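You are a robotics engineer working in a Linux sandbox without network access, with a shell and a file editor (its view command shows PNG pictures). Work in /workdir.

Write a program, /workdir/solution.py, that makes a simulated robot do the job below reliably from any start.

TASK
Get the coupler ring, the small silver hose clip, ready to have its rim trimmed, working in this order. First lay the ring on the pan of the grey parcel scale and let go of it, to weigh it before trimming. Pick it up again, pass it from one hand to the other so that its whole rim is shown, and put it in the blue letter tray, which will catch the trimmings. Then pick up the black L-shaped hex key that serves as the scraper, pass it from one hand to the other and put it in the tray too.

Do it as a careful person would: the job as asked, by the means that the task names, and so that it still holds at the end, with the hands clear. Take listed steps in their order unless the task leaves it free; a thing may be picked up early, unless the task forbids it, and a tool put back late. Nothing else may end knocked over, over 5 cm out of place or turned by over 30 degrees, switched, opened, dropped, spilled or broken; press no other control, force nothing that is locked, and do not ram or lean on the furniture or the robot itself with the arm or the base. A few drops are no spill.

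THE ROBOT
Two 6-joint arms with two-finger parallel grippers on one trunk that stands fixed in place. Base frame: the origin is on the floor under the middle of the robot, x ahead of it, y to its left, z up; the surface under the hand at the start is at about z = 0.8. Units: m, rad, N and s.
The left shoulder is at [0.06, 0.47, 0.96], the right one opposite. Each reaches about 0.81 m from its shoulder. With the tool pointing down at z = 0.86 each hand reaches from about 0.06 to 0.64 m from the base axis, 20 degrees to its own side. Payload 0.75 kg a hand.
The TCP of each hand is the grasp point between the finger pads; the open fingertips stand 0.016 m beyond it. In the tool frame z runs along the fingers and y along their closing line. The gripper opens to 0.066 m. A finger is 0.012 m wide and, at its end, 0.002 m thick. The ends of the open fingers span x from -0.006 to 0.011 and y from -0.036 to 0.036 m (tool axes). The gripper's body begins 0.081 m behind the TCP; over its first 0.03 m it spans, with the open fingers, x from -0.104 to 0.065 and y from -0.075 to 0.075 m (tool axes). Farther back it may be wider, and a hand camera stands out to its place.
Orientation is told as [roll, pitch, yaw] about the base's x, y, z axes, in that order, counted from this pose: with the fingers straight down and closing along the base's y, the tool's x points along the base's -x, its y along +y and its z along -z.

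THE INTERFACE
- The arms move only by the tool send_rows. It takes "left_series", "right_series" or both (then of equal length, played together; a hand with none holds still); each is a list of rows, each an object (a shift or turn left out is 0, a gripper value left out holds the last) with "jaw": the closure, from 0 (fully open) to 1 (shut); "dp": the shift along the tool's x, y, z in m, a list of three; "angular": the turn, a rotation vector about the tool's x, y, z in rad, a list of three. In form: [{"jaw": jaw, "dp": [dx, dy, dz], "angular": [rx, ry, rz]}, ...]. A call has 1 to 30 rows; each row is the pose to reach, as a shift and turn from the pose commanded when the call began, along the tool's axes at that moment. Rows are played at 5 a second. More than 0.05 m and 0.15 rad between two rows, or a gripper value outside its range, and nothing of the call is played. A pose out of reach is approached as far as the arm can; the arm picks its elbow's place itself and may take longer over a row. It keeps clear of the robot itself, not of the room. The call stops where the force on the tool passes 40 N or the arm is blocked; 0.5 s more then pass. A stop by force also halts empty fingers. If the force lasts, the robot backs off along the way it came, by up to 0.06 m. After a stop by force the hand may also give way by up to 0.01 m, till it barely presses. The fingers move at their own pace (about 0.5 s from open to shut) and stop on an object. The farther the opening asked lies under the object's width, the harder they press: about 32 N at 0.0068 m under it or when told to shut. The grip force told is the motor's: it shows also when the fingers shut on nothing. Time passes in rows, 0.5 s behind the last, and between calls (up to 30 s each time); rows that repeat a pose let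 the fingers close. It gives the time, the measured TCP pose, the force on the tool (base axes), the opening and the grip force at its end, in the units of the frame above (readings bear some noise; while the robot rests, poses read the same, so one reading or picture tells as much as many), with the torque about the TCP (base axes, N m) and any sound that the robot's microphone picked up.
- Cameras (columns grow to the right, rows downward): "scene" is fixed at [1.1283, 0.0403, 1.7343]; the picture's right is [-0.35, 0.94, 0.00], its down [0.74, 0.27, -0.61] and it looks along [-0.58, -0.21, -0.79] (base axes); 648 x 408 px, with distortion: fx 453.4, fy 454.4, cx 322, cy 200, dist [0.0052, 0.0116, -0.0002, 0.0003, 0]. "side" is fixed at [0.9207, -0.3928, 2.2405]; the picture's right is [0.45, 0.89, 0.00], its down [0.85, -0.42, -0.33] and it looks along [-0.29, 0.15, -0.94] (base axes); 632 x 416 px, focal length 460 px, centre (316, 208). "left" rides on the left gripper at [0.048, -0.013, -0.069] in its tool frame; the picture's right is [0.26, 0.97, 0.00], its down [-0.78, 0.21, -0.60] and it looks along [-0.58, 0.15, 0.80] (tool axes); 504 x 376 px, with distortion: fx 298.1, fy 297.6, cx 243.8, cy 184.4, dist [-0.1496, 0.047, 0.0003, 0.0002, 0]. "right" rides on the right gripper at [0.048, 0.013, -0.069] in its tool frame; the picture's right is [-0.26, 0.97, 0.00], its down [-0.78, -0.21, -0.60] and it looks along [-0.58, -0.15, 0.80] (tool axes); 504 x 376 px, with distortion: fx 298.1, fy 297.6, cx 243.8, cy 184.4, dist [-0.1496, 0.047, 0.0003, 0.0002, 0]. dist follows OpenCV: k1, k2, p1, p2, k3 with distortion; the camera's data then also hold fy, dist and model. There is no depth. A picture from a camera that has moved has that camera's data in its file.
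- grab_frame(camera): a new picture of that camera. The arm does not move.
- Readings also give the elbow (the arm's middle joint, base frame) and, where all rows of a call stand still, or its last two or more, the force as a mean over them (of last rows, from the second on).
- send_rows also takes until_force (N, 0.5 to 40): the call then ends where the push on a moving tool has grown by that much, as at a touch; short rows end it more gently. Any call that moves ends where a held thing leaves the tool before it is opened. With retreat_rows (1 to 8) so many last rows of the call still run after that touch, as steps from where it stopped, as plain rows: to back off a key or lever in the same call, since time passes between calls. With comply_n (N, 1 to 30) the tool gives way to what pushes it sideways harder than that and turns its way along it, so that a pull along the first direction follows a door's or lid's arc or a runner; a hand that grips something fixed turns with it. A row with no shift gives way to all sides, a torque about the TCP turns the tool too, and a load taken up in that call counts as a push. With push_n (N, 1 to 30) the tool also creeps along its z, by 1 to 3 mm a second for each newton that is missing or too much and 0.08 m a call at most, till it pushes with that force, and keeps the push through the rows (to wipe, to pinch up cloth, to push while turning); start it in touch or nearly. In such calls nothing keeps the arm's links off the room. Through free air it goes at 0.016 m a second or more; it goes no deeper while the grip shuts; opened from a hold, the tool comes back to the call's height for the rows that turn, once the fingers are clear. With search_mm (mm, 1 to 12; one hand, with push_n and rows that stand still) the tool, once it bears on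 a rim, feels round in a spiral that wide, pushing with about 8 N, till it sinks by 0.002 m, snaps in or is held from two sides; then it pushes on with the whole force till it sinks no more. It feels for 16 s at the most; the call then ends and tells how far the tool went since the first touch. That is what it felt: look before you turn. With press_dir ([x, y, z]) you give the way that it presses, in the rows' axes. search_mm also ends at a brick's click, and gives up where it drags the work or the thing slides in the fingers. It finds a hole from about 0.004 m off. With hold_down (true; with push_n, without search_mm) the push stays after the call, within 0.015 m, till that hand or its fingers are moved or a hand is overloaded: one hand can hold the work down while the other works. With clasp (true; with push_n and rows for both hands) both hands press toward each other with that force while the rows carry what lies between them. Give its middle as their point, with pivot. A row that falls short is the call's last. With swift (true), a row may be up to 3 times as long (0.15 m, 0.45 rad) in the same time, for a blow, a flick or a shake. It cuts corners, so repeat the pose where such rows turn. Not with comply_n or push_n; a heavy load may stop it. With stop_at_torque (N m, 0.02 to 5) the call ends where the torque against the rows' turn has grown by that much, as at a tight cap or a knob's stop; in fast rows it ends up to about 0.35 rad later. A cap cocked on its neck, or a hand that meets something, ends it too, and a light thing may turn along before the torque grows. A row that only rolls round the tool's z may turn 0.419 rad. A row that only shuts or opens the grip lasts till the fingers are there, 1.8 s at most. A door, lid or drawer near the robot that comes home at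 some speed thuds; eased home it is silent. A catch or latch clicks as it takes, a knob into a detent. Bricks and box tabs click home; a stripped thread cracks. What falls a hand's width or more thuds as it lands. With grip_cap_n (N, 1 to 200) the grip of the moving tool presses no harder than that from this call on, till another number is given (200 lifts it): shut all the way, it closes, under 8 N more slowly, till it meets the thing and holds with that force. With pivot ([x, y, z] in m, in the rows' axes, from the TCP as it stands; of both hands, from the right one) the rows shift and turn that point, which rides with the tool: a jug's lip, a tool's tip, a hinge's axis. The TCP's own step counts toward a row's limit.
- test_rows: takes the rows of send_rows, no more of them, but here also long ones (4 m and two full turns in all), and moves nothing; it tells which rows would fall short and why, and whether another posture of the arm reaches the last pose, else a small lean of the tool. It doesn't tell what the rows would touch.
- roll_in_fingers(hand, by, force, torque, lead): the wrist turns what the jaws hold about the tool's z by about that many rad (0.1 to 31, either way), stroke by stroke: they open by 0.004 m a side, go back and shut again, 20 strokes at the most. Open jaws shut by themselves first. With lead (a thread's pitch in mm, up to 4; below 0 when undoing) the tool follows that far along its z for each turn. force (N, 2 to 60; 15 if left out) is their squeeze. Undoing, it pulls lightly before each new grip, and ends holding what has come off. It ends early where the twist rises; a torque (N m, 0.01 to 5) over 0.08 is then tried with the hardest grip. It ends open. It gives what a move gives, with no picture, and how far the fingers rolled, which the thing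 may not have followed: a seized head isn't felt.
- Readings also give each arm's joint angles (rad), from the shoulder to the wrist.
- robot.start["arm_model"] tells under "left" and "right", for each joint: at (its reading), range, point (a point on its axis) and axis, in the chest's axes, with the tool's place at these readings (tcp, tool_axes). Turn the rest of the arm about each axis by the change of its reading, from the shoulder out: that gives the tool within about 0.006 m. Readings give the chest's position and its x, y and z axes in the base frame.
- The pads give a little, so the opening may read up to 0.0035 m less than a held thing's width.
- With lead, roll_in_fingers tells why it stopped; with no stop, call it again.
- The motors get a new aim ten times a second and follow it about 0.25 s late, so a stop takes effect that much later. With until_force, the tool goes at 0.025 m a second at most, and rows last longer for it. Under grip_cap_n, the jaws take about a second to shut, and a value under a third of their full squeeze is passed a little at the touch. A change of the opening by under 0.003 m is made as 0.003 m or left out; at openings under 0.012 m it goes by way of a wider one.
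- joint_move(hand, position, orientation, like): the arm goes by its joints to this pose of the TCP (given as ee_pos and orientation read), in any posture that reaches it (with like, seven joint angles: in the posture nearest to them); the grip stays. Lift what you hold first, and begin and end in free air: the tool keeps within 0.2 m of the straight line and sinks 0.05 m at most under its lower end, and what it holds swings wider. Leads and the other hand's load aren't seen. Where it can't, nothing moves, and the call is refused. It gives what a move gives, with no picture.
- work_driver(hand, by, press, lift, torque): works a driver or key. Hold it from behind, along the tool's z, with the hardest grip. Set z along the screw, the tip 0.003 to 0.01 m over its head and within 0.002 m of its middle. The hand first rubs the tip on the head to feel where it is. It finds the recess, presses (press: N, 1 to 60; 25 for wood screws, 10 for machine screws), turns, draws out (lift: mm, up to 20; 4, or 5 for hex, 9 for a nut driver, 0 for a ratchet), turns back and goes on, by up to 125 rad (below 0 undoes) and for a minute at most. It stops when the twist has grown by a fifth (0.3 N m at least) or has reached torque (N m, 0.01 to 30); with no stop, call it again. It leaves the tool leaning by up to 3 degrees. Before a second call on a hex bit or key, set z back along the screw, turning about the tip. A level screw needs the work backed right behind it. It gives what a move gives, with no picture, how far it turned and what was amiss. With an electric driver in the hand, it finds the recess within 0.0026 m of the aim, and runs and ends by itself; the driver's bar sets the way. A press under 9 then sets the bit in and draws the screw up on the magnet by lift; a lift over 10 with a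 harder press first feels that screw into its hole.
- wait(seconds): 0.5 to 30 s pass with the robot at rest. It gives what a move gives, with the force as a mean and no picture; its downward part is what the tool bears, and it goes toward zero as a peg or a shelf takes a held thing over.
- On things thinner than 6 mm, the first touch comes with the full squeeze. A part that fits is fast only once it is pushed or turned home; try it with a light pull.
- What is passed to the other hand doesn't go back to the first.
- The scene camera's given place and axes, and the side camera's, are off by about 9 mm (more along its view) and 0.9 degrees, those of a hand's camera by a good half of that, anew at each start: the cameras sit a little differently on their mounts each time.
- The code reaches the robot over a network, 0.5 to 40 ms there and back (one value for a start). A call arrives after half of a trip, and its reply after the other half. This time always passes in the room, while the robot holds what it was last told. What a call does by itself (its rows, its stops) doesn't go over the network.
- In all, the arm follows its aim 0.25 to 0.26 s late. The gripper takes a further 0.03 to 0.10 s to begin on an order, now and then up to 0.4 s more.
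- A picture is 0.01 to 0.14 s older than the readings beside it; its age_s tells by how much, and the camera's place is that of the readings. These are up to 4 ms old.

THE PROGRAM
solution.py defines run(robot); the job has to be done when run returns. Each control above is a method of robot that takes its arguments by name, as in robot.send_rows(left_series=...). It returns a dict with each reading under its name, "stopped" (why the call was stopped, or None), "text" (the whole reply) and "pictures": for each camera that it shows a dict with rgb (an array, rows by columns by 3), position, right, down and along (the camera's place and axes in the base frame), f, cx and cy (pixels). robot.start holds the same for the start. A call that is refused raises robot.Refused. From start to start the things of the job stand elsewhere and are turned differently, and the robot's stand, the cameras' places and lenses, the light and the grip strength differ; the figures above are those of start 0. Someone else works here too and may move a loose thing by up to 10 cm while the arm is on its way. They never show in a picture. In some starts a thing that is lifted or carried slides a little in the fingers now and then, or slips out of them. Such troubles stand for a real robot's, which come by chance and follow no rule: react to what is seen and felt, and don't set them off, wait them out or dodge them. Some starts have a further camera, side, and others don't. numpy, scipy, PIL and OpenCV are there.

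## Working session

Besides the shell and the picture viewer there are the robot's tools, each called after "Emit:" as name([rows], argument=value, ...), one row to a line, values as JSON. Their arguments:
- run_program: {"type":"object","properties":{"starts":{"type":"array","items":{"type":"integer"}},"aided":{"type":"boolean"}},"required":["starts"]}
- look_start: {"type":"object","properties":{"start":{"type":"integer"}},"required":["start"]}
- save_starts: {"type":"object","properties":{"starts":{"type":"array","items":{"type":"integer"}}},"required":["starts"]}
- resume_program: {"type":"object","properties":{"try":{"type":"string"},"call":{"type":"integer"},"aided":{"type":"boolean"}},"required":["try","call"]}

Start 0 reads:
clock: 0.0
left_ee_pos: [0.2884, 0.0334, 1.0499]
left_orientation: [0.012, 0.005, -0.002]
left_wrist_force: [0.6, -0.7, -0.1]
left_ft_torque: [-0.04, 0.03, 0.02]
left_gripper_width: 0.066
left_grasp_force: 0.1
left_joint angles: [1.089, 0.522, 0.0, 0.85, 0.0, 1.784, 1.087]
left_elbow: [0.153, 0.2918, 1.1901]
right_ee_pos: [0.3066, -0.2851, 1.174]
right_orientation: [-0.003, 0.007, 0.0]
right_wrist_force: [0.1, 0.4, 0.3]
right_ft_torque: [-0.01, 0.04, 0.02]
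right_gripper_width: 0.066
right_grasp_force: 0.1
right_joint angles: [0.642, -0.096, 0.0, 1.292, 0.002, 1.953, 0.642]
right_elbow: [0.0838, -0.452, 1.264]
chest position: [-0.0, 0.0, 0.96]
chest axes: [[1.0, -0.0002, 0.0], [0.0002, 1.0, 0.0], [0.0, 0.0, 1.0]]
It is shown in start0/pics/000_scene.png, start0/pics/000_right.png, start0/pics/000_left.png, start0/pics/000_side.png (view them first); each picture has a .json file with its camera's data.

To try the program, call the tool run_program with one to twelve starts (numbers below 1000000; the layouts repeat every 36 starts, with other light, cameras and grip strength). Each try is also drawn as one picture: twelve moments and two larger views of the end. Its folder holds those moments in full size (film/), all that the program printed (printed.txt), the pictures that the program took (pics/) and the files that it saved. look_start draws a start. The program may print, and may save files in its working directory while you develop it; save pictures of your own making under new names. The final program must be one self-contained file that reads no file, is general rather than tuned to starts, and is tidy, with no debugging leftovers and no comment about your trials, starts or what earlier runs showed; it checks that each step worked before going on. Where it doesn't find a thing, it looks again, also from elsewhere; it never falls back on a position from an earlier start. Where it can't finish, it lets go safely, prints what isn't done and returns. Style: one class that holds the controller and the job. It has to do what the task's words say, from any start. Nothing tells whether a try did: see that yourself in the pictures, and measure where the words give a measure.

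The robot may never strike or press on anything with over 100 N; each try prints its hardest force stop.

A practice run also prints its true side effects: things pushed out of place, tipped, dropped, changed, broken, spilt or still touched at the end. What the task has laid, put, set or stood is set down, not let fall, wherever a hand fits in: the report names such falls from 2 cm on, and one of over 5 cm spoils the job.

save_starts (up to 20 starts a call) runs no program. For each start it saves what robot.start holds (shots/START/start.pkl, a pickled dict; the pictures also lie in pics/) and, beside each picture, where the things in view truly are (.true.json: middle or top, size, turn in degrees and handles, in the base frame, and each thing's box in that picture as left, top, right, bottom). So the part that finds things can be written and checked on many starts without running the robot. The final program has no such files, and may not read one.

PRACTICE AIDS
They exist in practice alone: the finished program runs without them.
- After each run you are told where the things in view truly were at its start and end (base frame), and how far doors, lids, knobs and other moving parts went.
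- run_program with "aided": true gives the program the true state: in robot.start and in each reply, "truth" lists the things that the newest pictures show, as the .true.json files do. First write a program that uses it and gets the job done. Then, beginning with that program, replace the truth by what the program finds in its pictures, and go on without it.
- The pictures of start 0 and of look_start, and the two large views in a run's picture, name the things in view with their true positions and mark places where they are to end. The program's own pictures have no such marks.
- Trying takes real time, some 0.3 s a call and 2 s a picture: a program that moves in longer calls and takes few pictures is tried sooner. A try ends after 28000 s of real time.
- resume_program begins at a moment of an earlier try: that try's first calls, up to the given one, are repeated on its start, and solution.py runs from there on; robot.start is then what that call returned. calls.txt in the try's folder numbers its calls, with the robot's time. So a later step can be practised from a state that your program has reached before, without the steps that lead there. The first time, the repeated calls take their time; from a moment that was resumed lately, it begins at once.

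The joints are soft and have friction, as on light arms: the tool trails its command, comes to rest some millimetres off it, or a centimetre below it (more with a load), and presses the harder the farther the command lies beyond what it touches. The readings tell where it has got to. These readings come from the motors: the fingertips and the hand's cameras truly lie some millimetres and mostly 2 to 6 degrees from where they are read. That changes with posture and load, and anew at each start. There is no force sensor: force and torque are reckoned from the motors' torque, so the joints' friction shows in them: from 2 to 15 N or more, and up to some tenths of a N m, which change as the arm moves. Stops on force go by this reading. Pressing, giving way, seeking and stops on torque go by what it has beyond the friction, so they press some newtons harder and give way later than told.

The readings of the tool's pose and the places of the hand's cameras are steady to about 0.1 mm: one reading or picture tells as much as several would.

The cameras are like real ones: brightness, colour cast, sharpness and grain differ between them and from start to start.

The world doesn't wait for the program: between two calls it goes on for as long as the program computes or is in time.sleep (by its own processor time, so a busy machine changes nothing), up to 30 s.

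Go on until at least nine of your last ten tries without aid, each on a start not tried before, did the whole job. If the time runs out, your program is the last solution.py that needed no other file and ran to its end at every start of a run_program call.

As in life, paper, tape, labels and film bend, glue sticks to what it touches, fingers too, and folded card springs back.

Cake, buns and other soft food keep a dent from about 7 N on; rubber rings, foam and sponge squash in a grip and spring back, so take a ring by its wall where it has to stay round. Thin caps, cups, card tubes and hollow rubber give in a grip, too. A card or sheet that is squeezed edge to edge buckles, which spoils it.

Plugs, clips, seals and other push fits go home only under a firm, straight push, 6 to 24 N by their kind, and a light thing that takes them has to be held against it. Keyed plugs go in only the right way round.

```bash
cd /workdir; ls -laR . | head -50; cat start0/pics/*.json; nproc; free -g; python3 -c "import cv2, scipy, numpy, sys; print(cv2.__version__, scipy.__version__, numpy.__version__, sys.version)"; pip list 2>/dev/null
```

```text
.:
total 16
drwxr-xr-x  4 agent agent 4096 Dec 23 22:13 .
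drwxr-xr-x 22 root  root  4096 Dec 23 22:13 ..
drwxr-xr-x  2 agent agent 4096 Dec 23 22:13 pics
drwxr-xr-x  3 agent agent 4096 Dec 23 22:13 start0

./pics:
total 8
drwxr-xr-x 2 agent agent 4096 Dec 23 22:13 .
drwxr-xr-x 4 agent agent 4096 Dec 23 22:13 ..

./start0:
total 12
drwxr-xr-x 3 agent agent 4096 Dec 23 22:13 .
drwxr-xr-x 4 agent agent 4096 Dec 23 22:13 ..
drwxr-xr-x 2 agent agent 4096 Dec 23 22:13 pics

./start0/pics:
total 1220
drwxr-xr-x 2 agent agent   4096 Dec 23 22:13 .
drwxr-xr-x 3 agent agent   4096 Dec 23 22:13 ..
-rw-r--r-- 1 agent agent    272 Jan  1  1970 000_left.json
-rw-r--r-- 1 agent agent 215495 Jan  1  1970 000_left.png
-rw-r--r-- 1 agent agent    277 Jan  1  1970 000_right.json
-rw-r--r-- 1 agent agent 270790 Jan  1  1970 000_right.png
-rw-r--r-- 1 agent agent    275 Jan  1  1970 000_scene.json
-rw-r--r-- 1 agent agent 318550 Jan  1  1970 000_scene.png
-rw-r--r-- 1 agent agent    195 Jan  1  1970 000_side.json
-rw-r--r-- 1 agent agent 413278 Jan  1  1970 000_side.png
{"position": [0.2419, 0.0197, 1.1198], "right": [-0.255, 0.9668, 0.0142], "down": [0.78, 0.1969, 0.5939], "along": [0.5714, 0.1626, -0.8044], "f": 298.1, "cx": 243.8, "cy": 184.4, "fy": 297.6, "dist": [-0.1496, 0.047, 0.0003, 0.0002, 0], "model": "radial", "age_s": 0.028}{"position": [0.2595, -0.273, 1.2434], "right": [0.2555, 0.9668, -0.0047], "down": [0.7808, -0.2035, 0.5908], "along": [0.5702, -0.1547, -0.8067], "f": 298.1, "cx": 243.8, "cy": 184.4, "fy": 297.6, "dist": [-0.1496, 0.047, 0.0003, 0.0002, 0], "model": "radial", "age_s": 0.046}{"position": [1.1283, 0.0403, 1.7343], "right": [-0.346, 0.9382, 0.0], "down": [0.7409, 0.2733, -0.6135], "along": [-0.5756, -0.2123, -0.7897], "f": 453.4, "cx": 322.0, "cy": 200.0, "fy": 454.4, "dist": [0.0052, 0.0116, -0.0002, 0.0003, 0], "model":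 "radial", "age_s": 0.056}{"position": [0.9207, -0.3928, 2.2405], "right": [0.4465, 0.8948, 0.0], "down": [0.8456, -0.422, -0.3269], "along": [-0.2925, 0.146, -0.945], "f": 460.4, "cx": 316.0, "cy": 208.0, "age_s": 0.072}2
               total        used        free      shared  buff/cache   available
Mem:               3           0           3           0           0           3
Swap:              0           0           0
4.12.0 1.16.1 2.3.5 3.13.15 (main, Aug  5 2026, 12:25:43) [GCC 15.3.0]
```

View /workdir/start0/pics/000_scene.png

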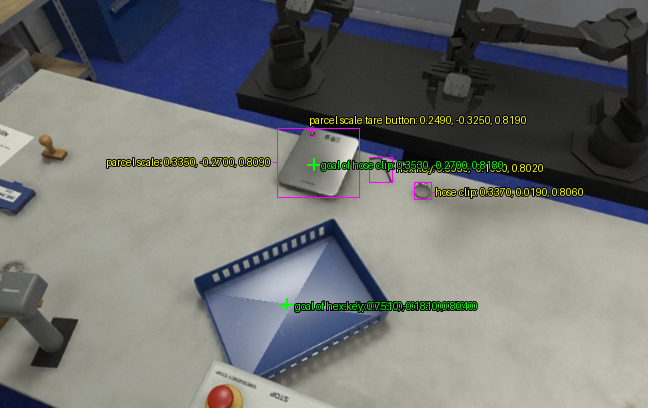

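View /workdir/start0/pics/000_right.png

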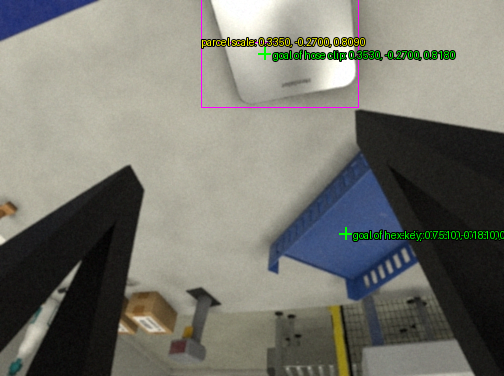

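View /workdir/start0/pics/000_left.png

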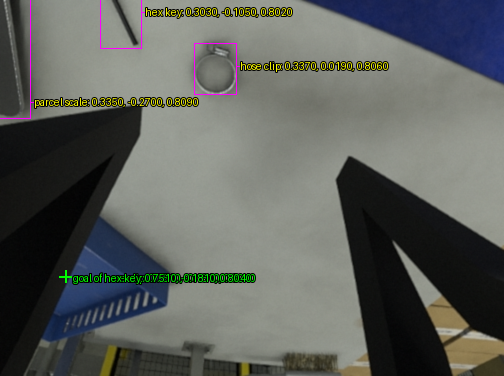

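View /workdir/start0/pics/000_side.png

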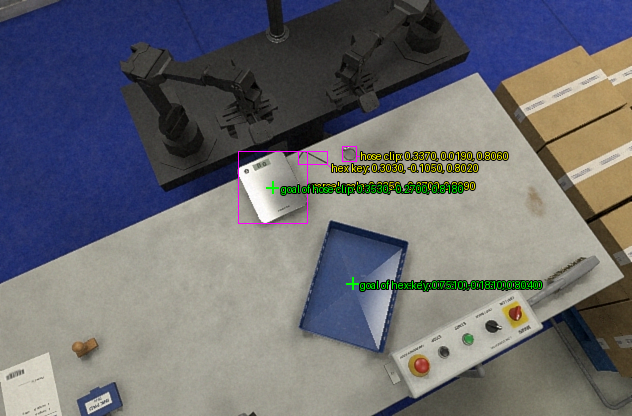

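Emit:
save_starts(starts=[0,1,2,3,4,5,6,7,8,9,10,11,12,13,14,15,16,17,18,19])

```text
shots/0: start.pkl, pics/000_scene.true.json, pics/000_right.true.json, pics/000_left.true.json, pics/000_side.true.json
shots/1: start.pkl, pics/000_scene.true.json, pics/000_right.true.json, pics/000_left.true.json, pics/000_side.true.json
shots/2: start.pkl, pics/000_scene.true.json, pics/000_right.true.json, pics/000_left.true.json, pics/000_side.true.json
shots/3: start.pkl, pics/000_scene.true.json, pics/000_right.true.json, pics/000_left.true.json, pics/000_side.true.json
shots/4: start.pkl, pics/000_scene.true.json, pics/000_right.true.json, pics/000_left.true.json, pics/000_side.true.json
shots/5: start.pkl, pics/000_scene.true.json, pics/000_right.true.json, pics/000_left.true.json, pics/000_side.true.json
shots/6: start.pkl, pics/000_scene.true.json, pics/000_right.true.json, pics/000_left.true.json, pics/000_side.true.json
shots/7: start.pkl, pics/000_scene.true.json, pics/000_right.true.json, pics/000_left.true.json, pics/000_side.true.json
shots/8: start.pkl, pics/000_scene.true.json, pics/000_right.true.json, pics/000_left.true.json, pics/000_side.true.json
shots/9: start.pkl, pics/000_scene.true.json, pics/000_right.true.json, pics/000_left.true.json, pics/000_side.true.json
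shots/10: start.pkl, pics/000_scene.true.json, pics/000_right.true.json, pics/000_left.true.json, pics/000_side.true.json
shots/11: start.pkl, pics/000_scene.true.json, pics/000_right.true.json, pics/000_left.true.json, pics/000_side.true.json
shots/12: start.pkl, pics/000_scene.true.json, pics/000_right.true.json, pics/000_left.true.json, pics/000_side.true.json
shots/13: start.pkl, pics/000_scene.true.json, pics/000_right.true.json, pics/000_left.true.json, pics/000_side.true.json
shots/14: start.pkl, pics/000_scene.true.json, pics/000_right.true.json, pics/000_left.true.json, pics/000_side.true.json
shots/15: start.pkl, pics/000_scene.true.json, pics/000_right.true.json, pics/000_left.true.json, pics/000_side.true.json
shots/16: start.pkl, pics/000_scene.true.json, pics/000_right.true.json, pics/000_left.true.json, pics/000_side.true.json
shots/17: start.pkl, pics/000_scene.true.json, pics/000_right.true.json, pics/000_left.true.json, pics/000_side.true.json
shots/18: start.pkl, pics/000_scene.true.json, pics/000_right.true.json, pics/000_left.true.json, pics/000_side.true.json
shots/19: start.pkl, pics/000_scene.true.json, pics/000_right.true.json, pics/000_left.true.json, pics/000_side.true.json
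```

Emit:
save_starts(starts=[20,21,22,23,24,25,26,27,28,29,30,31,32,33,34,35])

```text
shots/20: start.pkl, pics/000_scene.true.json, pics/000_right.true.json, pics/000_left.true.json, pics/000_side.true.json
shots/21: start.pkl, pics/000_scene.true.json, pics/000_right.true.json, pics/000_left.true.json, pics/000_side.true.json
shots/22: start.pkl, pics/000_scene.true.json, pics/000_right.true.json, pics/000_left.true.json, pics/000_side.true.json
shots/23: start.pkl, pics/000_scene.true.json, pics/000_right.true.json, pics/000_left.true.json, pics/000_side.true.json
shots/24: start.pkl, pics/000_scene.true.json, pics/000_right.true.json, pics/000_left.true.json, pics/000_side.true.json
shots/25: start.pkl, pics/000_scene.true.json, pics/000_right.true.json, pics/000_left.true.json, pics/000_side.true.json
shots/26: start.pkl, pics/000_scene.true.json, pics/000_right.true.json, pics/000_left.true.json, pics/000_side.true.json
shots/27: start.pkl, pics/000_scene.true.json, pics/000_right.true.json, pics/000_left.true.json, pics/000_side.true.json
shots/28: start.pkl, pics/000_scene.true.json, pics/000_right.true.json, pics/000_left.true.json, pics/000_side.true.json
shots/29: start.pkl, pics/000_scene.true.json, pics/000_right.true.json, pics/000_left.true.json, pics/000_side.true.json
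shots/30: start.pkl, pics/000_scene.true.json, pics/000_right.true.json, pics/000_left.true.json, pics/000_side.true.json
shots/31: start.pkl, pics/000_scene.true.json, pics/000_right.true.json, pics/000_left.true.json, pics/000_side.true.json
shots/32: start.pkl, pics/000_scene.true.json, pics/000_right.true.json, pics/000_left.true.json, pics/000_side.true.json
shots/33: start.pkl, pics/000_scene.true.json, pics/000_right.true.json, pics/000_left.true.json, pics/000_side.true.json
shots/34: start.pkl, pics/000_scene.true.json, pics/000_right.true.json, pics/000_left.true.json, pics/000_side.true.json
shots/35: start.pkl, pics/000_scene.true.json, pics/000_right.true.json, pics/000_left.true.json, pics/000_side.true.json
```

```bash
cd /workdir; ls shots/0 shots/0/pics; cat shots/0/pics/000_scene.true.json; echo; python3 -c "
import pickle, numpy as np
s=pickle.load(open('shots/0/start.pkl','rb'))
for k,v in s.items():
    if k=='pictures':
        for c,p in v.items(): print(c,{a:(b if a!='rgb' else b.shape) for a,b in p.items()})
    else: print(k,':',v)
"
```

```text
shots/0:
pics
start.pkl

shots/0/pics:
000_left.json
000_left.png
000_left.true.json
000_right.json
000_right.png
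000_right.true.json
000_scene.json
000_scene.png
000_scene.true.json
000_side.json
000_side.png
000_side.true.json
{"time_s": 0.0, "things": [{"name": "hose clip", "centre": [0.337, 0.019, 0.806], "size": [0.042, 0.049, 0.012], "yaw": -90.0, "tilt": 0, "foot_top_z": [0.8, 0.812], "box": [414, 182, 431, 199]}, {"name": "parcel scale pan", "top": [0.353, -0.27, 0.818], "size": [0.146, 0.14], "yaw": -90.0}, {"name": "rack letter tray", "top": [0.751, -0.181, 0.804], "size": [0.24, 0.33], "yaw": 48.0}, {"name": "hex key", "centre": [0.303, -0.105, 0.802], "size": [0.095, 0.036, 0.005], "yaw": -147.0, "tilt": 0, "foot_top_z": [0.8, 0.805], "handles": [[0.303, -0.087, 0.802]], "box": [369, 157, 392, 182]}, {"name": "parcel scale tare button", "centre": [0.249, -0.325, 0.819], "handles": [[0.249, -0.325, 0.821]], "moves": "slides", "axis": [0.0, 0.0, -1.0], "now": -0.0, "shut_open": [0.0, 0.002], "box": [309, 131, 315, 136]}, {"name": "parcel scale", "centre": [0.335, -0.27, 0.809], "size": [0.17, 0.22, 0.018], "yaw": -90.0, "tilt": 0, "foot_top_z": [0.8, 0.818], "box": [277, 128, 359, 197]}]}
stopped : None
text : clock: 0.0
left_ee_pos: [0.2884, 0.0334, 1.0499]
left_orientation: [0.012, 0.005, -0.002]
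left_wrist_force: [0.6, -0.7, -0.1]
left_ft_torque: [-0.04, 0.03, 0.02]
left_gripper_width: 0.066
left_grasp_force: 0.1
left_joint angles: [1.089, 0.522, 0.0, 0.85, 0.0, 1.784, 1.087]
left_elbow: [0.153, 0.2918, 1.1901]
right_ee_pos: [0.3066, -0.2851, 1.174]
right_orientation: [-0.003, 0.007, 0.0]
right_wrist_force: [0.1, 0.4, 0.3]
right_ft_torque: [-0.01, 0.04, 0.02]
right_gripper_width: 0.066
right_grasp_force: 0.1
right_joint angles: [0.642, -0.096, 0.0, 1.292, 0.002, 1.953, 0.642]
right_elbow: [0.0838, -0.452, 1.264]
chest position: [-0.0, 0.0, 0.96]
chest axes: [[1.0, -0.0002, 0.0], [0.0002, 1.0, 0.0], [0.0, 0.0, 1.0]]
clock : 0.0
left_ee_pos : [0.2884, 0.0334, 1.0499]
left_orientation : [0.012, 0.005, -0.002]
left_wrist_force : [0.6, -0.7, -0.1]
left_ft_torque : [-0.04, 0.03, 0.02]
left_gripper_width : 0.066
left_grasp_force : 0.1
left_joint angles : [1.089, 0.522, 0.0, 0.85, 0.0, 1.784, 1.087]
left_elbow : [0.153, 0.2918, 1.1901]
right_ee_pos : [0.3066, -0.2851, 1.174]
right_orientation : [-0.003, 0.007, 0.0]
right_wrist_force : [0.1, 0.4, 0.3]
right_ft_torque : [-0.01, 0.04, 0.02]
right_gripper_width : 0.066
right_grasp_force : 0.1
right_joint angles : [0.642, -0.096, 0.0, 1.292, 0.002, 1.953, 0.642]
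right_elbow : [0.0838, -0.452, 1.264]
chest position : [-0.0, 0.0, 0.96]
chest axes : [[1.0, -0.0002, 0.0], [0.0002, 1.0, 0.0], [0.0, 0.0, 1.0]]
scene {'position': array([1.1283, 0.0403, 1.7343]), 'right': array([-0.346 ,  0.9382,  0.    ]), 'down': array([ 0.7409,  0.2733, -0.6135]), 'along': array([-0.5756, -0.2123, -0.7897]), 'f': 453.4, 'cx': 322.0, 'cy': 200.0, 'fy': 454.4, 'dist': array([ 0.0052,  0.0116, -0.0002,  0.0003,  0.    ]), 'model': 'radial', 'age_s': 0.056, 'rgb': (408, 648, 3)}
right {'position': array([ 0.2595, -0.273 ,  1.2434]), 'right': array([ 0.2555,  0.9668, -0.0047]), 'down': array([ 0.7808, -0.2035,  0.5908]), 'along': array([ 0.5702, -0.1547, -0.8067]), 'f': 298.1, 'cx': 243.8, 'cy': 184.4, 'fy': 297.6, 'dist': array([-0.1496,  0.047 ,  0.0003,  0.0002,  0.    ]), 'model': 'radial', 'age_s': 0.046, 'rgb': (376, 504, 3)}
left {'position': array([0.2419, 0.0197, 1.1198]), 'right': array([-0.255 ,  0.9668,  0.0142]), 'down': array([0.78  , 0.1969, 0.5939]), 'along': array([ 0.5714,  0.1626, -0.8044]), 'f': 298.1, 'cx': 243.8, 'cy': 184.4, 'fy': 297.6, 'dist': array([-0.1496,  0.047 ,  0.0003,  0.0002,  0.    ]), 'model': 'radial', 'age_s': 0.028, 'rgb': (376, 504, 3)}
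side {'position': array([ 0.9207, -0.3928,  2.2405]), 'right': array([0.4465, 0.8948, 0.    ]), 'down': array([ 0.8456, -0.422 , -0.3269]), 'along': array([-0.2925,  0.146 , -0.945 ]), 'f': 460.4, 'cx': 316.0, 'cy': 208.0, 'age_s': 0.072, 'rgb': (416, 632, 3)}
arm_model : {'left': {'at': [1.08891, 0.52203, 0.0, 0.84998, 0.00017, 1.78355, 1.08699], 'range': [[-3.05433, 3.05433], [-1.81514, 1.22173], [0.0, 0.0], [0.03491, 3.10669], [-3.05433, 3.05433], [-1.8326, 2.19911], [-3.05433, 3.05433]], 'point': [[0.06, 0.47, -0.0481], [0.06, 0.47, 0.0], [0.06, 0.47, 0.0], [0.1533, 0.2917, 0.2304], [0.2441, 0.118, 0.2698], [0.2896, 0.0311, 0.2896], [0.2889, 0.0324, 0.1849]], 'axis': [[0.0, 0.0, -1.0], [0.8861, 0.4635, 0.0], [0.0, 0.0, 0.0], [0.8861, 0.4635, 0.0], [-0.4544, 0.8686, -0.1974], [0.8861, 0.4635, -0.0002], [0.0066, -0.0124, 0.9999]], 'slides': [False, False, False, False, False, False, False], 'tcp': [0.2883, 0.0336, 0.0899], 'tool_axes': [[-1.0, 0.0011, 0.0059], [0.0012, 0.9999, 0.0123], [-0.0058, 0.0124, -0.9999]]}, 'right': {'at': [0.6428, -0.09564, 0.0, 1.29242, 0.00192, 1.95355, 0.64228], 'range': [[-3.05433, 3.05433], [-1.81514, 1.22173], [0.0, 0.0], [0.03491, 3.10669], [-3.05433, 3.05433], [-1.8326, 2.19911], [-3.05433, 3.05433]], 'point': [[0.06, -0.47, -0.048], [0.06, -0.47, 0.0], [0.06, -0.47, 0.0], [0.0845, -0.4516, 0.3043], [0.2335, -0.34, 0.3774], [0.308, -0.2842, 0.4139], [0.3072, -0.2846, 0.3092]], 'axis': [[0.0, 0.0, 1.0], [-0.5994, 0.8004, 0.0], [0.0, 0.0, 0.0], [-0.5994, 0.8004, 0.0], [0.7451, 0.558, 0.3654], [-0.6, 0.8, 0.0018], [-0.008, -0.0037, -1.0]], 'slides': [False, False, False, False, False, False, False], 'tcp': [0.3065, -0.285, 0.2142], 'tool_axes': [[-1.0, -0.0004, 0.0072], [-0.0004, 1.0, -0.0037], [-0.0072, -0.0037, -1.0]]}}
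```

```bash
cd /workdir; cat > summ.py <<'E'
import pickle, json, numpy as np, glob, os
for i in range(36):
    s=pickle.load(open(f'shots/{i}/start.pkl','rb'))
    T={}
    for f in glob.glob(f'shots/{i}/pics/*.true.json'):
        for t in json.load(open(f))['things']: T[t['name']]=t
    def g(n):
        t=T.get(n)
        if not t: return 'None'
        return f"{t.get('centre',t.get('top'))} {t.get('size')} {t.get('yaw')}"
    print(i,'clip',g('hose clip'),'| key',g('hex key'),'| pan',g('parcel scale pan'),'| tray',g('rack letter tray'), list(s['pictures']), [n for n in T if n not in ('hose clip','hex key','parcel scale pan','rack letter tray','parcel scale','parcel scale tare button')])
for i in range(36):
    s=pickle.load(open(f'shots/{i}/start.pkl','rb'))
    print(i,s['left_ee_pos'],s['right_ee_pos'],s['chest position'],s['chest axes'][0],s['pictures']['scene']['position'],s['pictures']['scene']['f'],s['pictures']['scene']['rgb'].shape,s['pictures']['left']['f'],s['pictures']['left']['rgb'].shape, s['arm_model']['left']['point'][1])
E
python3 summ.py
```

```text
0 clip [0.337, 0.019, 0.806] [0.042, 0.049, 0.012] -90.0 | key [0.303, -0.105, 0.802] [0.095, 0.036, 0.005] -147.0 | pan [0.353, -0.27, 0.818] [0.146, 0.14] -90.0 | tray [0.751, -0.181, 0.804] [0.24, 0.33] 48.0 ['scene', 'right', 'left', 'side'] []
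1 clip [0.221, 0.081, 0.806] [0.042, 0.049, 0.012] 101.0 | key [0.352, 0.107, 0.802] [0.095, 0.036, 0.005] -96.0 | pan [0.343, -0.118, 0.818] [0.146, 0.14] -90.0 | tray [0.612, -0.061, 0.804] [0.24, 0.33] 13.0 ['scene', 'right', 'left', 'side'] ['letter tray']
2 clip [0.297, 0.11, 0.806] [0.042, 0.049, 0.012] -118.0 | key [0.327, -0.105, 0.802] [0.095, 0.036, 0.005] -28.0 | pan [0.343, -0.254, 0.818] [0.146, 0.14] -90.0 | tray [0.748, -0.145, 0.804] [0.24, 0.33] -22.0 ['scene', 'right', 'left', 'side'] []
3 clip [0.24, 0.063, 0.806] [0.042, 0.049, 0.012] 81.0 | key [0.297, -0.039, 0.802] [0.095, 0.036, 0.005] 3.0 | pan [0.383, -0.22, 0.818] [0.146, 0.14] -90.0 | tray [0.724, -0.168, 0.804] [0.24, 0.33] -173.0 ['scene', 'right', 'left', 'side'] []
4 clip [0.337, 0.156, 0.806] [0.042, 0.049, 0.012] -116.0 | key [0.289, 0.039, 0.802] [0.095, 0.036, 0.005] -5.0 | pan [0.343, -0.259, 0.818] [0.146, 0.14] -90.0 | tray [0.71, -0.125, 0.804] [0.24, 0.33] 47.0 ['scene', 'right', 'left', 'side'] []
5 clip [0.223, 0.108, 0.806] [0.042, 0.049, 0.012] -174.0 | key [0.334, 0.071, 0.802] [0.095, 0.036, 0.005] 157.0 | pan [0.343, -0.162, 0.818] [0.146, 0.14] -90.0 | tray [0.634, -0.011, 0.804] [0.24, 0.33] 168.0 ['scene', 'right', 'left', 'side'] ['letter tray']
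6 clip [0.343, 0.272, 0.806] [0.042, 0.049, 0.012] 44.0 | key [0.37, 0.161, 0.802] [0.095, 0.036, 0.005] 78.0 | pan [0.343, 0.003, 0.818] [0.146, 0.14] -90.0 | tray [0.723, 0.151, 0.804] [0.24, 0.33] -47.0 ['scene', 'right', 'left', 'side'] []
7 clip [0.412, 0.233, 0.806] [0.042, 0.049, 0.012] -65.0 | key [0.345, 0.114, 0.802] [0.095, 0.036, 0.005] -126.0 | pan [0.343, -0.064, 0.818] [0.146, 0.14] -90.0 | tray [0.683, 0.157, 0.804] [0.24, 0.33] -115.0 ['scene', 'right', 'left', 'side'] ['letter tray']
8 clip [0.287, 0.192, 0.806] [0.042, 0.049, 0.012] -86.0 | key [0.384, 0.008, 0.802] [0.095, 0.036, 0.005] 101.0 | pan [0.346, -0.17, 0.818] [0.146, 0.14] -90.0 | tray [0.699, -0.119, 0.804] [0.24, 0.33] -140.0 ['scene', 'right', 'left', 'side'] []
9 clip [0.39, 0.119, 0.806] [0.042, 0.049, 0.012] -152.0 | key [0.29, 0.129, 0.802] [0.095, 0.036, 0.005] -153.0 | pan [0.358, -0.17, 0.818] [0.146, 0.14] -90.0 | tray [0.682, -0.113, 0.804] [0.24, 0.33] -5.0 ['scene', 'right', 'left', 'side'] []
10 clip [0.395, 0.103, 0.806] [0.042, 0.049, 0.012] -30.0 | key [0.223, -0.059, 0.802] [0.095, 0.036, 0.005] -91.0 | pan [0.343, -0.286, 0.818] [0.146, 0.14] -90.0 | tray [0.689, -0.155, 0.804] [0.24, 0.33] 52.0 ['scene', 'right', 'left', 'side'] ['letter tray']
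11 clip [0.452, 0.036, 0.806] [0.042, 0.049, 0.012] -78.0 | key [0.235, -0.048, 0.789] [0.095, 0.036, 0.005] -174.0 | pan [0.343, -0.266, 0.818] [0.146, 0.14] -90.0 | tray [0.71, -0.148, 0.804] [0.24, 0.33] 103.0 ['scene', 'right', 'left', 'side'] ['letter tray']
12 clip [0.439, 0.102, 0.806] [0.042, 0.049, 0.012] -30.0 | key [0.259, -0.061, 0.802] [0.095, 0.036, 0.005] -105.0 | pan [0.343, -0.246, 0.818] [0.146, 0.14] -90.0 | tray [0.705, -0.165, 0.804] [0.24, 0.33] -6.0 ['scene', 'right', 'left', 'side'] ['letter tray']
13 clip [0.246, 0.017, 0.806] [0.042, 0.049, 0.012] 51.0 | key [0.235, -0.15, 0.802] [0.095, 0.036, 0.005] 78.0 | pan [0.372, -0.32, 0.818] [0.146, 0.14] -90.0 | tray [0.71, -0.23, 0.804] [0.24, 0.33] -123.0 ['scene', 'right', 'left', 'side'] []
14 clip [0.261, 0.309, 0.806] [0.042, 0.049, 0.012] -101.0 | key [0.355, 0.216, 0.802] [0.095, 0.036, 0.005] -122.0 | pan [0.343, 0.051, 0.818] [0.146, 0.14] -90.0 | tray [0.707, 0.154, 0.804] [0.24, 0.33] -124.0 ['scene', 'right', 'left', 'side'] []
15 clip [0.389, 0.06, 0.806] [0.042, 0.049, 0.012] -45.0 | key [0.291, 0.033, 0.802] [0.095, 0.036, 0.005] -6.0 | pan [0.343, -0.111, 0.818] [0.146, 0.14] -90.0 | tray [0.658, 0.125, 0.804] [0.24, 0.33] -67.0 ['scene', 'right', 'left', 'side'] []
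16 clip [0.313, 0.136, 0.806] [0.042, 0.049, 0.012] -107.0 | key [0.357, -0.032, 0.802] [0.095, 0.036, 0.005] 140.0 | pan [0.343, -0.193, 0.818] [0.146, 0.14] -90.0 | tray [0.674, -0.093, 0.804] [0.24, 0.33] 135.0 ['scene', 'right', 'left', 'side'] ['letter tray']
17 clip [0.284, 0.218, 0.806] [0.042, 0.049, 0.012] -2.0 | key [0.412, 0.021, 0.802] [0.095, 0.036, 0.005] 38.0 | pan [0.353, -0.17, 0.818] [0.146, 0.14] -90.0 | tray [0.683, -0.107, 0.804] [0.24, 0.33] -151.0 ['scene', 'right', 'left', 'side'] ['letter tray']
18 clip [0.251, -0.049, 0.806] [0.042, 0.049, 0.012] 13.0 | key [0.302, 0.069, 0.802] [0.095, 0.036, 0.005] -154.0 | pan [0.343, -0.256, 0.818] [0.146, 0.14] -90.0 | tray [0.731, -0.099, 0.804] [0.24, 0.33] -23.0 ['scene', 'right', 'left', 'side'] []
19 clip [0.243, 0.127, 0.806] [0.042, 0.049, 0.012] -17.0 | key [0.351, 0.107, 0.802] [0.095, 0.036, 0.005] 70.0 | pan [0.343, -0.123, 0.818] [0.146, 0.14] -90.0 | tray [0.618, 0.13, 0.804] [0.24, 0.33] 166.0 ['scene', 'right', 'left', 'side'] ['letter tray']
20 clip [0.443, 0.068, 0.806] [0.042, 0.049, 0.012] 133.0 | key [0.405, -0.061, 0.802] [0.095, 0.036, 0.005] 155.0 | pan [0.343, -0.199, 0.818] [0.146, 0.14] -90.0 | tray [0.683, -0.154, 0.804] [0.24, 0.33] -167.0 ['scene', 'right', 'left', 'side'] []
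21 clip [0.332, 0.057, 0.806] [0.042, 0.049, 0.012] 155.0 | key [0.258, -0.025, 0.802] [0.095, 0.036, 0.005] 103.0 | pan [0.388, -0.22, 0.818] [0.146, 0.14] -90.0 | tray [0.706, -0.185, 0.804] [0.24, 0.33] -38.0 ['scene', 'right', 'left', 'side'] ['letter tray']
22 clip [0.296, 0.06, 0.806] [0.042, 0.049, 0.012] -47.0 | key [0.399, -0.047, 0.802] [0.095, 0.036, 0.005] -132.0 | pan [0.343, -0.222, 0.818] [0.146, 0.14] -90.0 | tray [0.702, -0.183, 0.804] [0.24, 0.33] -138.0 ['scene', 'right', 'left', 'side'] []
23 clip [0.296, 0.239, 0.806] [0.042, 0.049, 0.012] 132.0 | key [0.447, 0.151, 0.802] [0.095, 0.036, 0.005] -157.0 | pan [0.393, -0.012, 0.818] [0.146, 0.14] -90.0 | tray [0.712, 0.11, 0.804] [0.24, 0.33] -158.0 ['scene', 'right', 'left', 'side'] []
24 clip [0.23, 0.15, 0.806] [0.042, 0.049, 0.012] 172.0 | key [0.367, 0.089, 0.802] [0.095, 0.036, 0.005] 159.0 | pan [0.343, -0.068, 0.818] [0.146, 0.14] -90.0 | tray [0.665, 0.168, 0.804] [0.24, 0.33] 116.0 ['scene', 'right', 'left', 'side'] []
25 clip [0.436, 0.087, 0.806] [0.042, 0.049, 0.012] -114.0 | key [0.424, -0.028, 0.802] [0.095, 0.036, 0.005] 129.0 | pan [0.393, -0.22, 0.818] [0.146, 0.14] -90.0 | tray [0.679, -0.228, 0.804] [0.24, 0.33] 14.0 ['scene', 'right', 'left', 'side'] ['letter tray']
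26 clip [0.303, 0.356, 0.806] [0.042, 0.049, 0.012] -122.0 | key [0.238, 0.173, 0.802] [0.095, 0.036, 0.005] -53.0 | pan [0.343, -0.014, 0.818] [0.146, 0.14] -90.0 | tray [0.7, 0.117, 0.804] [0.24, 0.33] -10.0 ['scene', 'right', 'left', 'side'] []
27 clip [0.273, 0.092, 0.806] [0.042, 0.049, 0.012] -129.0 | key [0.304, -0.015, 0.802] [0.095, 0.036, 0.005] -55.0 | pan [0.343, -0.212, 0.818] [0.146, 0.14] -90.0 | tray [0.647, -0.216, 0.804] [0.24, 0.33] 16.0 ['scene', 'right', 'left', 'side'] ['letter tray']
28 clip [0.231, 0.008, 0.806] [0.042, 0.049, 0.012] -56.0 | key [0.341, 0.037, 0.802] [0.095, 0.036, 0.005] 78.0 | pan [0.343, -0.2, 0.818] [0.146, 0.14] -90.0 | tray [0.628, -0.14, 0.804] [0.24, 0.33] 163.0 ['scene', 'right', 'left', 'side'] ['letter tray']
29 clip [0.241, 0.189, 0.806] [0.042, 0.049, 0.012] 109.0 | key [0.393, 0.286, 0.802] [0.095, 0.036, 0.005] -102.0 | pan [0.343, 0.002, 0.818] [0.146, 0.14] -90.0 | tray [0.729, 0.126, 0.804] [0.24, 0.33] 57.0 ['scene', 'right', 'left', 'side'] []
30 clip [0.415, -0.07, 0.806] [0.042, 0.049, 0.012] -104.0 | key [0.279, -0.089, 0.802] [0.095, 0.036, 0.005] -115.0 | pan [0.343, -0.266, 0.818] [0.146, 0.14] -90.0 | tray [0.695, -0.16, 0.804] [0.24, 0.33] -163.0 ['scene', 'right', 'left', 'side'] ['letter tray']
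31 clip [0.351, 0.119, 0.806] [0.042, 0.049, 0.012] 90.0 | key [0.28, -0.003, 0.802] [0.095, 0.036, 0.005] -156.0 | pan [0.343, -0.155, 0.818] [0.146, 0.14] -90.0 | tray [0.707, -0.132, 0.804] [0.24, 0.33] 135.0 ['scene', 'right', 'left', 'side'] []
32 clip [0.443, 0.27, 0.806] [0.042, 0.049, 0.012] 76.0 | key [0.262, 0.08, 0.802] [0.095, 0.036, 0.005] -49.0 | pan [0.343, -0.083, 0.818] [0.146, 0.14] -90.0 | tray [0.669, -0.093, 0.804] [0.24, 0.33] -94.0 ['scene', 'right', 'left', 'side'] []
33 clip [0.299, 0.187, 0.806] [0.042, 0.049, 0.012] 0.0 | key [0.443, 0.044, 0.802] [0.095, 0.036, 0.005] -146.0 | pan [0.343, -0.189, 0.818] [0.146, 0.14] -90.0 | tray [0.725, -0.11, 0.804] [0.24, 0.33] 148.0 ['scene', 'right', 'left', 'side'] []
34 clip [0.332, 0.212, 0.806] [0.042, 0.049, 0.012] -59.0 | key [0.309, 0.096, 0.802] [0.095, 0.036, 0.005] 112.0 | pan [0.343, -0.074, 0.818] [0.146, 0.14] -90.0 | tray [0.645, -0.03, 0.804] [0.24, 0.33] 150.0 ['scene', 'right', 'left', 'side'] []
35 clip [0.33, 0.237, 0.806] [0.042, 0.049, 0.012] 160.0 | key [0.307, 0.115, 0.802] [0.095, 0.036, 0.005] 81.0 | pan [0.36, -0.07, 0.818] [0.146, 0.14] -90.0 | tray [0.651, 0.18, 0.804] [0.24, 0.33] 83.0 ['scene', 'right', 'left', 'side'] []
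0 [0.2884, 0.0334, 1.0499] [0.3066, -0.2851, 1.174] [-0.0, 0.0, 0.96] [1.0, -0.0002, 0.0] [1.1283 0.0403 1.7343] 453.4 (408, 648, 3) 298.1 (376, 504, 3) [0.06, 0.47, 0.0]
1 [0.336, 0.1122, 1.0508] [0.3126, -0.1677, 1.081] [0.0001, -0.0, 0.9601] [1.0, 0.0, 0.0] [1.0844 0.2794 1.4853] 554.1 (408, 648, 3) 298.1 (376, 504, 3) [0.06, 0.47, 0.0]
2 [0.2876, 0.0405, 1.0496] [0.3407, -0.2433, 1.0968] [-0.0002, 0.0, 0.96] [1.0, 0.0, 0.0] [1.2624 0.089  1.5688] 554.1 (408, 648, 3) 298.1 (376, 504, 3) [0.06, 0.47, 0.0]
3 [0.2797, 0.0748, 1.0504] [0.2986, -0.1906, 1.1032] [-0.0002, -0.0001, 0.9599] [1.0, -0.0002, 0.0] [0.592  0.4418 1.768 ] 545.3 (408, 648, 3) 298.1 (376, 504, 3) [0.06, 0.47, 0.0]
4 [0.2714, 0.1035, 1.1009] [0.3143, -0.1631, 1.0757] [0.0001, 0.0, 0.96] [1.0, 0.0, 0.0] [ 1.0837 -0.2979  1.7305] 356.7 (408, 648, 3) 298.1 (376, 504, 3) [0.06, 0.47, 0.0]
5 [0.333, 0.1212, 1.0496] [0.3184, -0.155, 1.0523] [0.0001, 0.0001, 0.9602] [1.0, 0.0, 0.0] [0.9539 0.5147 1.4666] 554.1 (408, 648, 3) 298.1 (376, 504, 3) [0.06, 0.47, 0.0]
6 [0.3359, 0.2495, 1.0987] [0.2869, -0.0441, 1.0496] [-0.0001, -0.0, 0.96] [1.0, 0.0, 0.0] [ 0.8273 -0.5787  1.4962] 488.9 (408, 648, 3) 298.1 (376, 504, 3) [0.06, 0.47, 0.0]
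7 [0.4036, 0.2756, 1.0514] [0.2838, -0.0601, 1.0508] [-0.0002, 0.0, 0.9599] [1.0, -0.0002, 0.0] [ 1.1514 -0.0549  1.5795] 396.3 (408, 648, 3) 298.1 (376, 504, 3) [0.06, 0.47, 0.0]
8 [0.2594, 0.1307, 1.0975] [0.2646, -0.1193, 1.1085] [0.0, 0.0, 0.9601] [1.0, 0.0, 0.0] [0.5603 0.7501 1.5571] 545.9 (408, 648, 3) 298.1 (376, 504, 3) [0.06, 0.47, 0.0]
9 [0.3297, 0.1295, 1.0511] [0.2738, -0.0944, 1.0733] [0.0001, 0.0001, 0.96] [1.0, -0.0002, 0.0] [0.8694 0.5166 1.5778] 554.1 (408, 648, 3) 298.1 (376, 504, 3) [0.06, 0.47, 0.0]
10 [0.2866, 0.0459, 1.0496] [0.3801, -0.2407, 1.0517] [0.0001, -0.0, 0.96] [1.0, -0.0002, 0.0] [1.2434 0.0224 1.5636] 554.1 (408, 648, 3) 298.1 (376, 504, 3) [0.06, 0.47, 0.0]
11 [0.2817, 0.0688, 1.0506] [0.4161, -0.3557, 1.0786] [0.0003, 0.0001, 0.9601] [1.0, 0.0, 0.0] [ 1.4935 -0.3398  1.7419] 539.9 (408, 648, 3) 298.1 (376, 504, 3) [0.06, 0.47, 0.0]
12 [0.279, 0.0798, 1.0504] [0.4104, -0.2758, 1.0518] [-0.0001, 0.0, 0.96] [1.0, -0.0002, 0.0] [0.946  0.2142 1.7422] 554.1 (408, 648, 3) 298.1 (376, 504, 3) [0.06, 0.47, 0.0]
13 [0.3964, 0.4707, 1.0777] [0.3067, -0.3872, 1.0826] [-0.0, -0.0001, 0.9599] [1.0, 0.0, 0.0] [0.8215 0.8417 1.6404] 554.1 (408, 648, 3) 298.1 (376, 504, 3) [0.06, 0.47, 0.0]
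14 [0.2989, 0.2935, 1.1737] [0.2893, -0.0202, 1.0491] [0.0001, 0.0001, 0.9601] [1.0, 0.0, 0.0] [ 0.8349 -0.3782  1.7059] 389.4 (408, 648, 3) 298.1 (376, 504, 3) [0.06, 0.47, 0.0]
15 [0.2601, 0.1288, 1.1074] [0.3347, -0.1159, 1.0507] [0.0001, -0.0002, 0.96] [1.0, -0.0002, 0.0] [1.0123 0.7513 1.8725] 554.1 (408, 648, 3) 298.1 (376, 504, 3) [0.06, 0.47, 0.0]
16 [0.3291, 0.1309, 1.051] [0.3645, -0.2054, 1.0517] [0.0001, -0.0, 0.96] [1.0, -0.0002, 0.0] [0.9875 0.5005 1.5474] 554.1 (408, 648, 3) 298.1 (376, 504, 3) [0.06, 0.47, 0.0]
17 [0.3308, 0.1268, 1.0512] [0.3261, -0.1385, 1.0508] [0.0001, -0.0001, 0.96] [1.0, 0.0, 0.0] [0.7977 0.6127 1.6412] 537.7 (408, 648, 3) 298.1 (376, 504, 3) [0.06, 0.47, 0.0]
18 [0.2838, 0.0574, 1.0503] [0.3551, -0.2699, 1.0961] [-0.0001, -0.0001, 0.96] [1.0, 0.0, 0.0] [1.2274 0.1878 1.5021] 554.1 (408, 648, 3) 298.1 (376, 504, 3) [0.06, 0.47, 0.0]
19 [0.3581, 0.217, 1.051] [0.2748, -0.0931, 1.0751] [0.0001, 0.0001, 0.96] [1.0, 0.0, 0.0] [ 1.0218 -0.3896  1.9611] 554.1 (408, 648, 3) 298.1 (376, 504, 3) [0.06, 0.47, 0.0]
20 [0.2823, 0.0666, 1.0502] [0.3132, -0.1659, 1.086] [-0.0, 0.0, 0.96] [1.0, 0.0, 0.0] [ 0.2695 -0.8634  1.4755] 554.1 (408, 648, 3) 298.1 (376, 504, 3) [0.06, 0.47, 0.0]
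21 [0.2879, 0.0343, 1.0498] [0.3556, -0.2204, 1.0513] [-0.0001, 0.0001, 0.9599] [1.0, 0.0, 0.0] [ 0.6783 -0.9267  1.5386] 528.7 (408, 648, 3) 298.1 (376, 504, 3) [0.06, 0.47, 0.0]
22 [0.2802, 0.0754, 1.0503] [0.3028, -0.185, 1.1217] [0.0001, 0.0001, 0.96] [1.0, 0.0, 0.0] [ 1.1692 -0.4448  1.5998] 363.6 (408, 648, 3) 298.1 (376, 504, 3) [0.06, 0.47, 0.0]
23 [0.2752, 0.2237, 1.1609] [0.2858, -0.0476, 1.0494] [0.0, -0.0, 0.96] [1.0, -0.0002, 0.0] [0.9533 0.4094 1.7437] 554.1 (408, 648, 3) 298.1 (376, 504, 3) [0.06, 0.47, 0.0]
24 [0.2907, 0.2027, 1.1254] [0.2861, -0.0484, 1.0506] [-0.0, -0.0001, 0.96] [1.0, 0.0, 0.0] [0.9753 0.4782 1.6524] 525.9 (408, 648, 3) 298.1 (376, 504, 3) [0.06, 0.47, 0.0]
25 [0.2875, 0.0389, 1.05] [0.3412, -0.2421, 1.0522] [0.0, 0.0001, 0.9601] [1.0, 0.0, 0.0] [0.6881 0.4237 1.697 ] 554.1 (408, 648, 3) 298.1 (376, 504, 3) [0.06, 0.47, 0.0]
26 [0.3925, 0.3427, 1.1091] [0.289, -0.0217, 1.0492] [0.0001, -0.0001, 0.9598] [1.0, 0.0, 0.0] [ 1.1246 -0.6541  1.7445] 554.1 (408, 648, 3) 298.1 (376, 504, 3) [0.06, 0.47, 0.0]
27 [0.2833, 0.0633, 1.0504] [0.3538, -0.2239, 1.0514] [0.0001, 0.0001, 0.9599] [1.0, 0.0, 0.0] [ 1.1057 -0.4357  1.5851] 374.2 (408, 648, 3) 298.1 (376, 504, 3) [0.06, 0.47, 0.0]
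28 [0.2799, 0.0755, 1.05] [0.3038, -0.1831, 1.1036] [0.0002, -0.0, 0.9601] [1.0, -0.0002, 0.0] [ 0.7761 -0.6253  1.6821] 412.5 (408, 648, 3) 298.1 (376, 504, 3) [0.06, 0.47, 0.0]
29 [0.3054, 0.287, 1.1674] [0.29, 0.0071, 1.0487] [-0.0, -0.0001, 0.96] [1.0, -0.0002, 0.0] [ 0.6395 -0.6118  1.6052] 554.1 (408, 648, 3) 298.1 (376, 504, 3) [0.06, 0.47, 0.0]
30 [0.2903, 0.0043, 1.0489] [0.3569, -0.2723, 1.0521] [0.0001, -0.0002, 0.9601] [1.0, -0.0002, 0.0] [ 1.1579 -0.4489  1.528 ] 389.6 (408, 648, 3) 298.1 (376, 504, 3) [0.06, 0.47, 0.0]
31 [0.272, 0.1009, 1.0782] [0.3052, -0.1796, 1.0958] [0.0001, -0.0, 0.9599] [1.0, 0.0, 0.0] [ 0.6777 -0.6232  1.7949] 431.5 (408, 648, 3) 298.1 (376, 504, 3) [0.06, 0.47, 0.0]
32 [0.3661, 0.2034, 1.0508] [0.2819, -0.0661, 1.0501] [0.0001, 0.0002, 0.9601] [1.0, -0.0002, 0.0] [ 1.0414 -0.3426  1.6378] 392.4 (408, 648, 3) 298.1 (376, 504, 3) [0.06, 0.47, 0.0]
33 [0.3364, 0.1122, 1.0514] [0.3156, -0.1619, 1.0518] [0.0001, -0.0001, 0.96] [1.0, 0.0, 0.0] [0.7937 0.5888 1.6726] 532.5 (408, 648, 3) 298.1 (376, 504, 3) [0.06, 0.47, 0.0]
34 [0.3104, 0.1712, 1.1076] [0.2789, -0.0796, 1.1004] [0.0001, 0.0001, 0.9601] [1.0, -0.0002, 0.0] [0.6919 0.7363 1.5162] 554.1 (408, 648, 3) 298.1 (376, 504, 3) [0.06, 0.47, 0.0]
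35 [0.3163, 0.2745, 1.1483] [0.2871, -0.0387, 1.0502] [-0.0, 0.0001, 0.9598] [1.0, -0.0002, 0.0] [0.6693 1.0751 1.6706] 554.1 (408, 648, 3) 298.1 (376, 504, 3) [0.06, 0.47, 0.0]
```

```bash
cd /workdir; mkdir -p v; python3 -c "
import cv2, numpy as np
for k in range(3):
    ims=[]
    for i in range(12*k,12*k+12):
        im=cv2.imread(f'shots/{i}/pics/000_scene.png'); im=cv2.resize(im,(648,408)); cv2.putText(im,str(i),(5,25),0,0.8,(0,255,255),2); ims.append(im)
    cv2.imwrite(f'v/scene{k}.png',np.vstack([np.hstack(ims[3*r:3*r+3]) for r in range(4)]))
"
```

```text
(no output)
```

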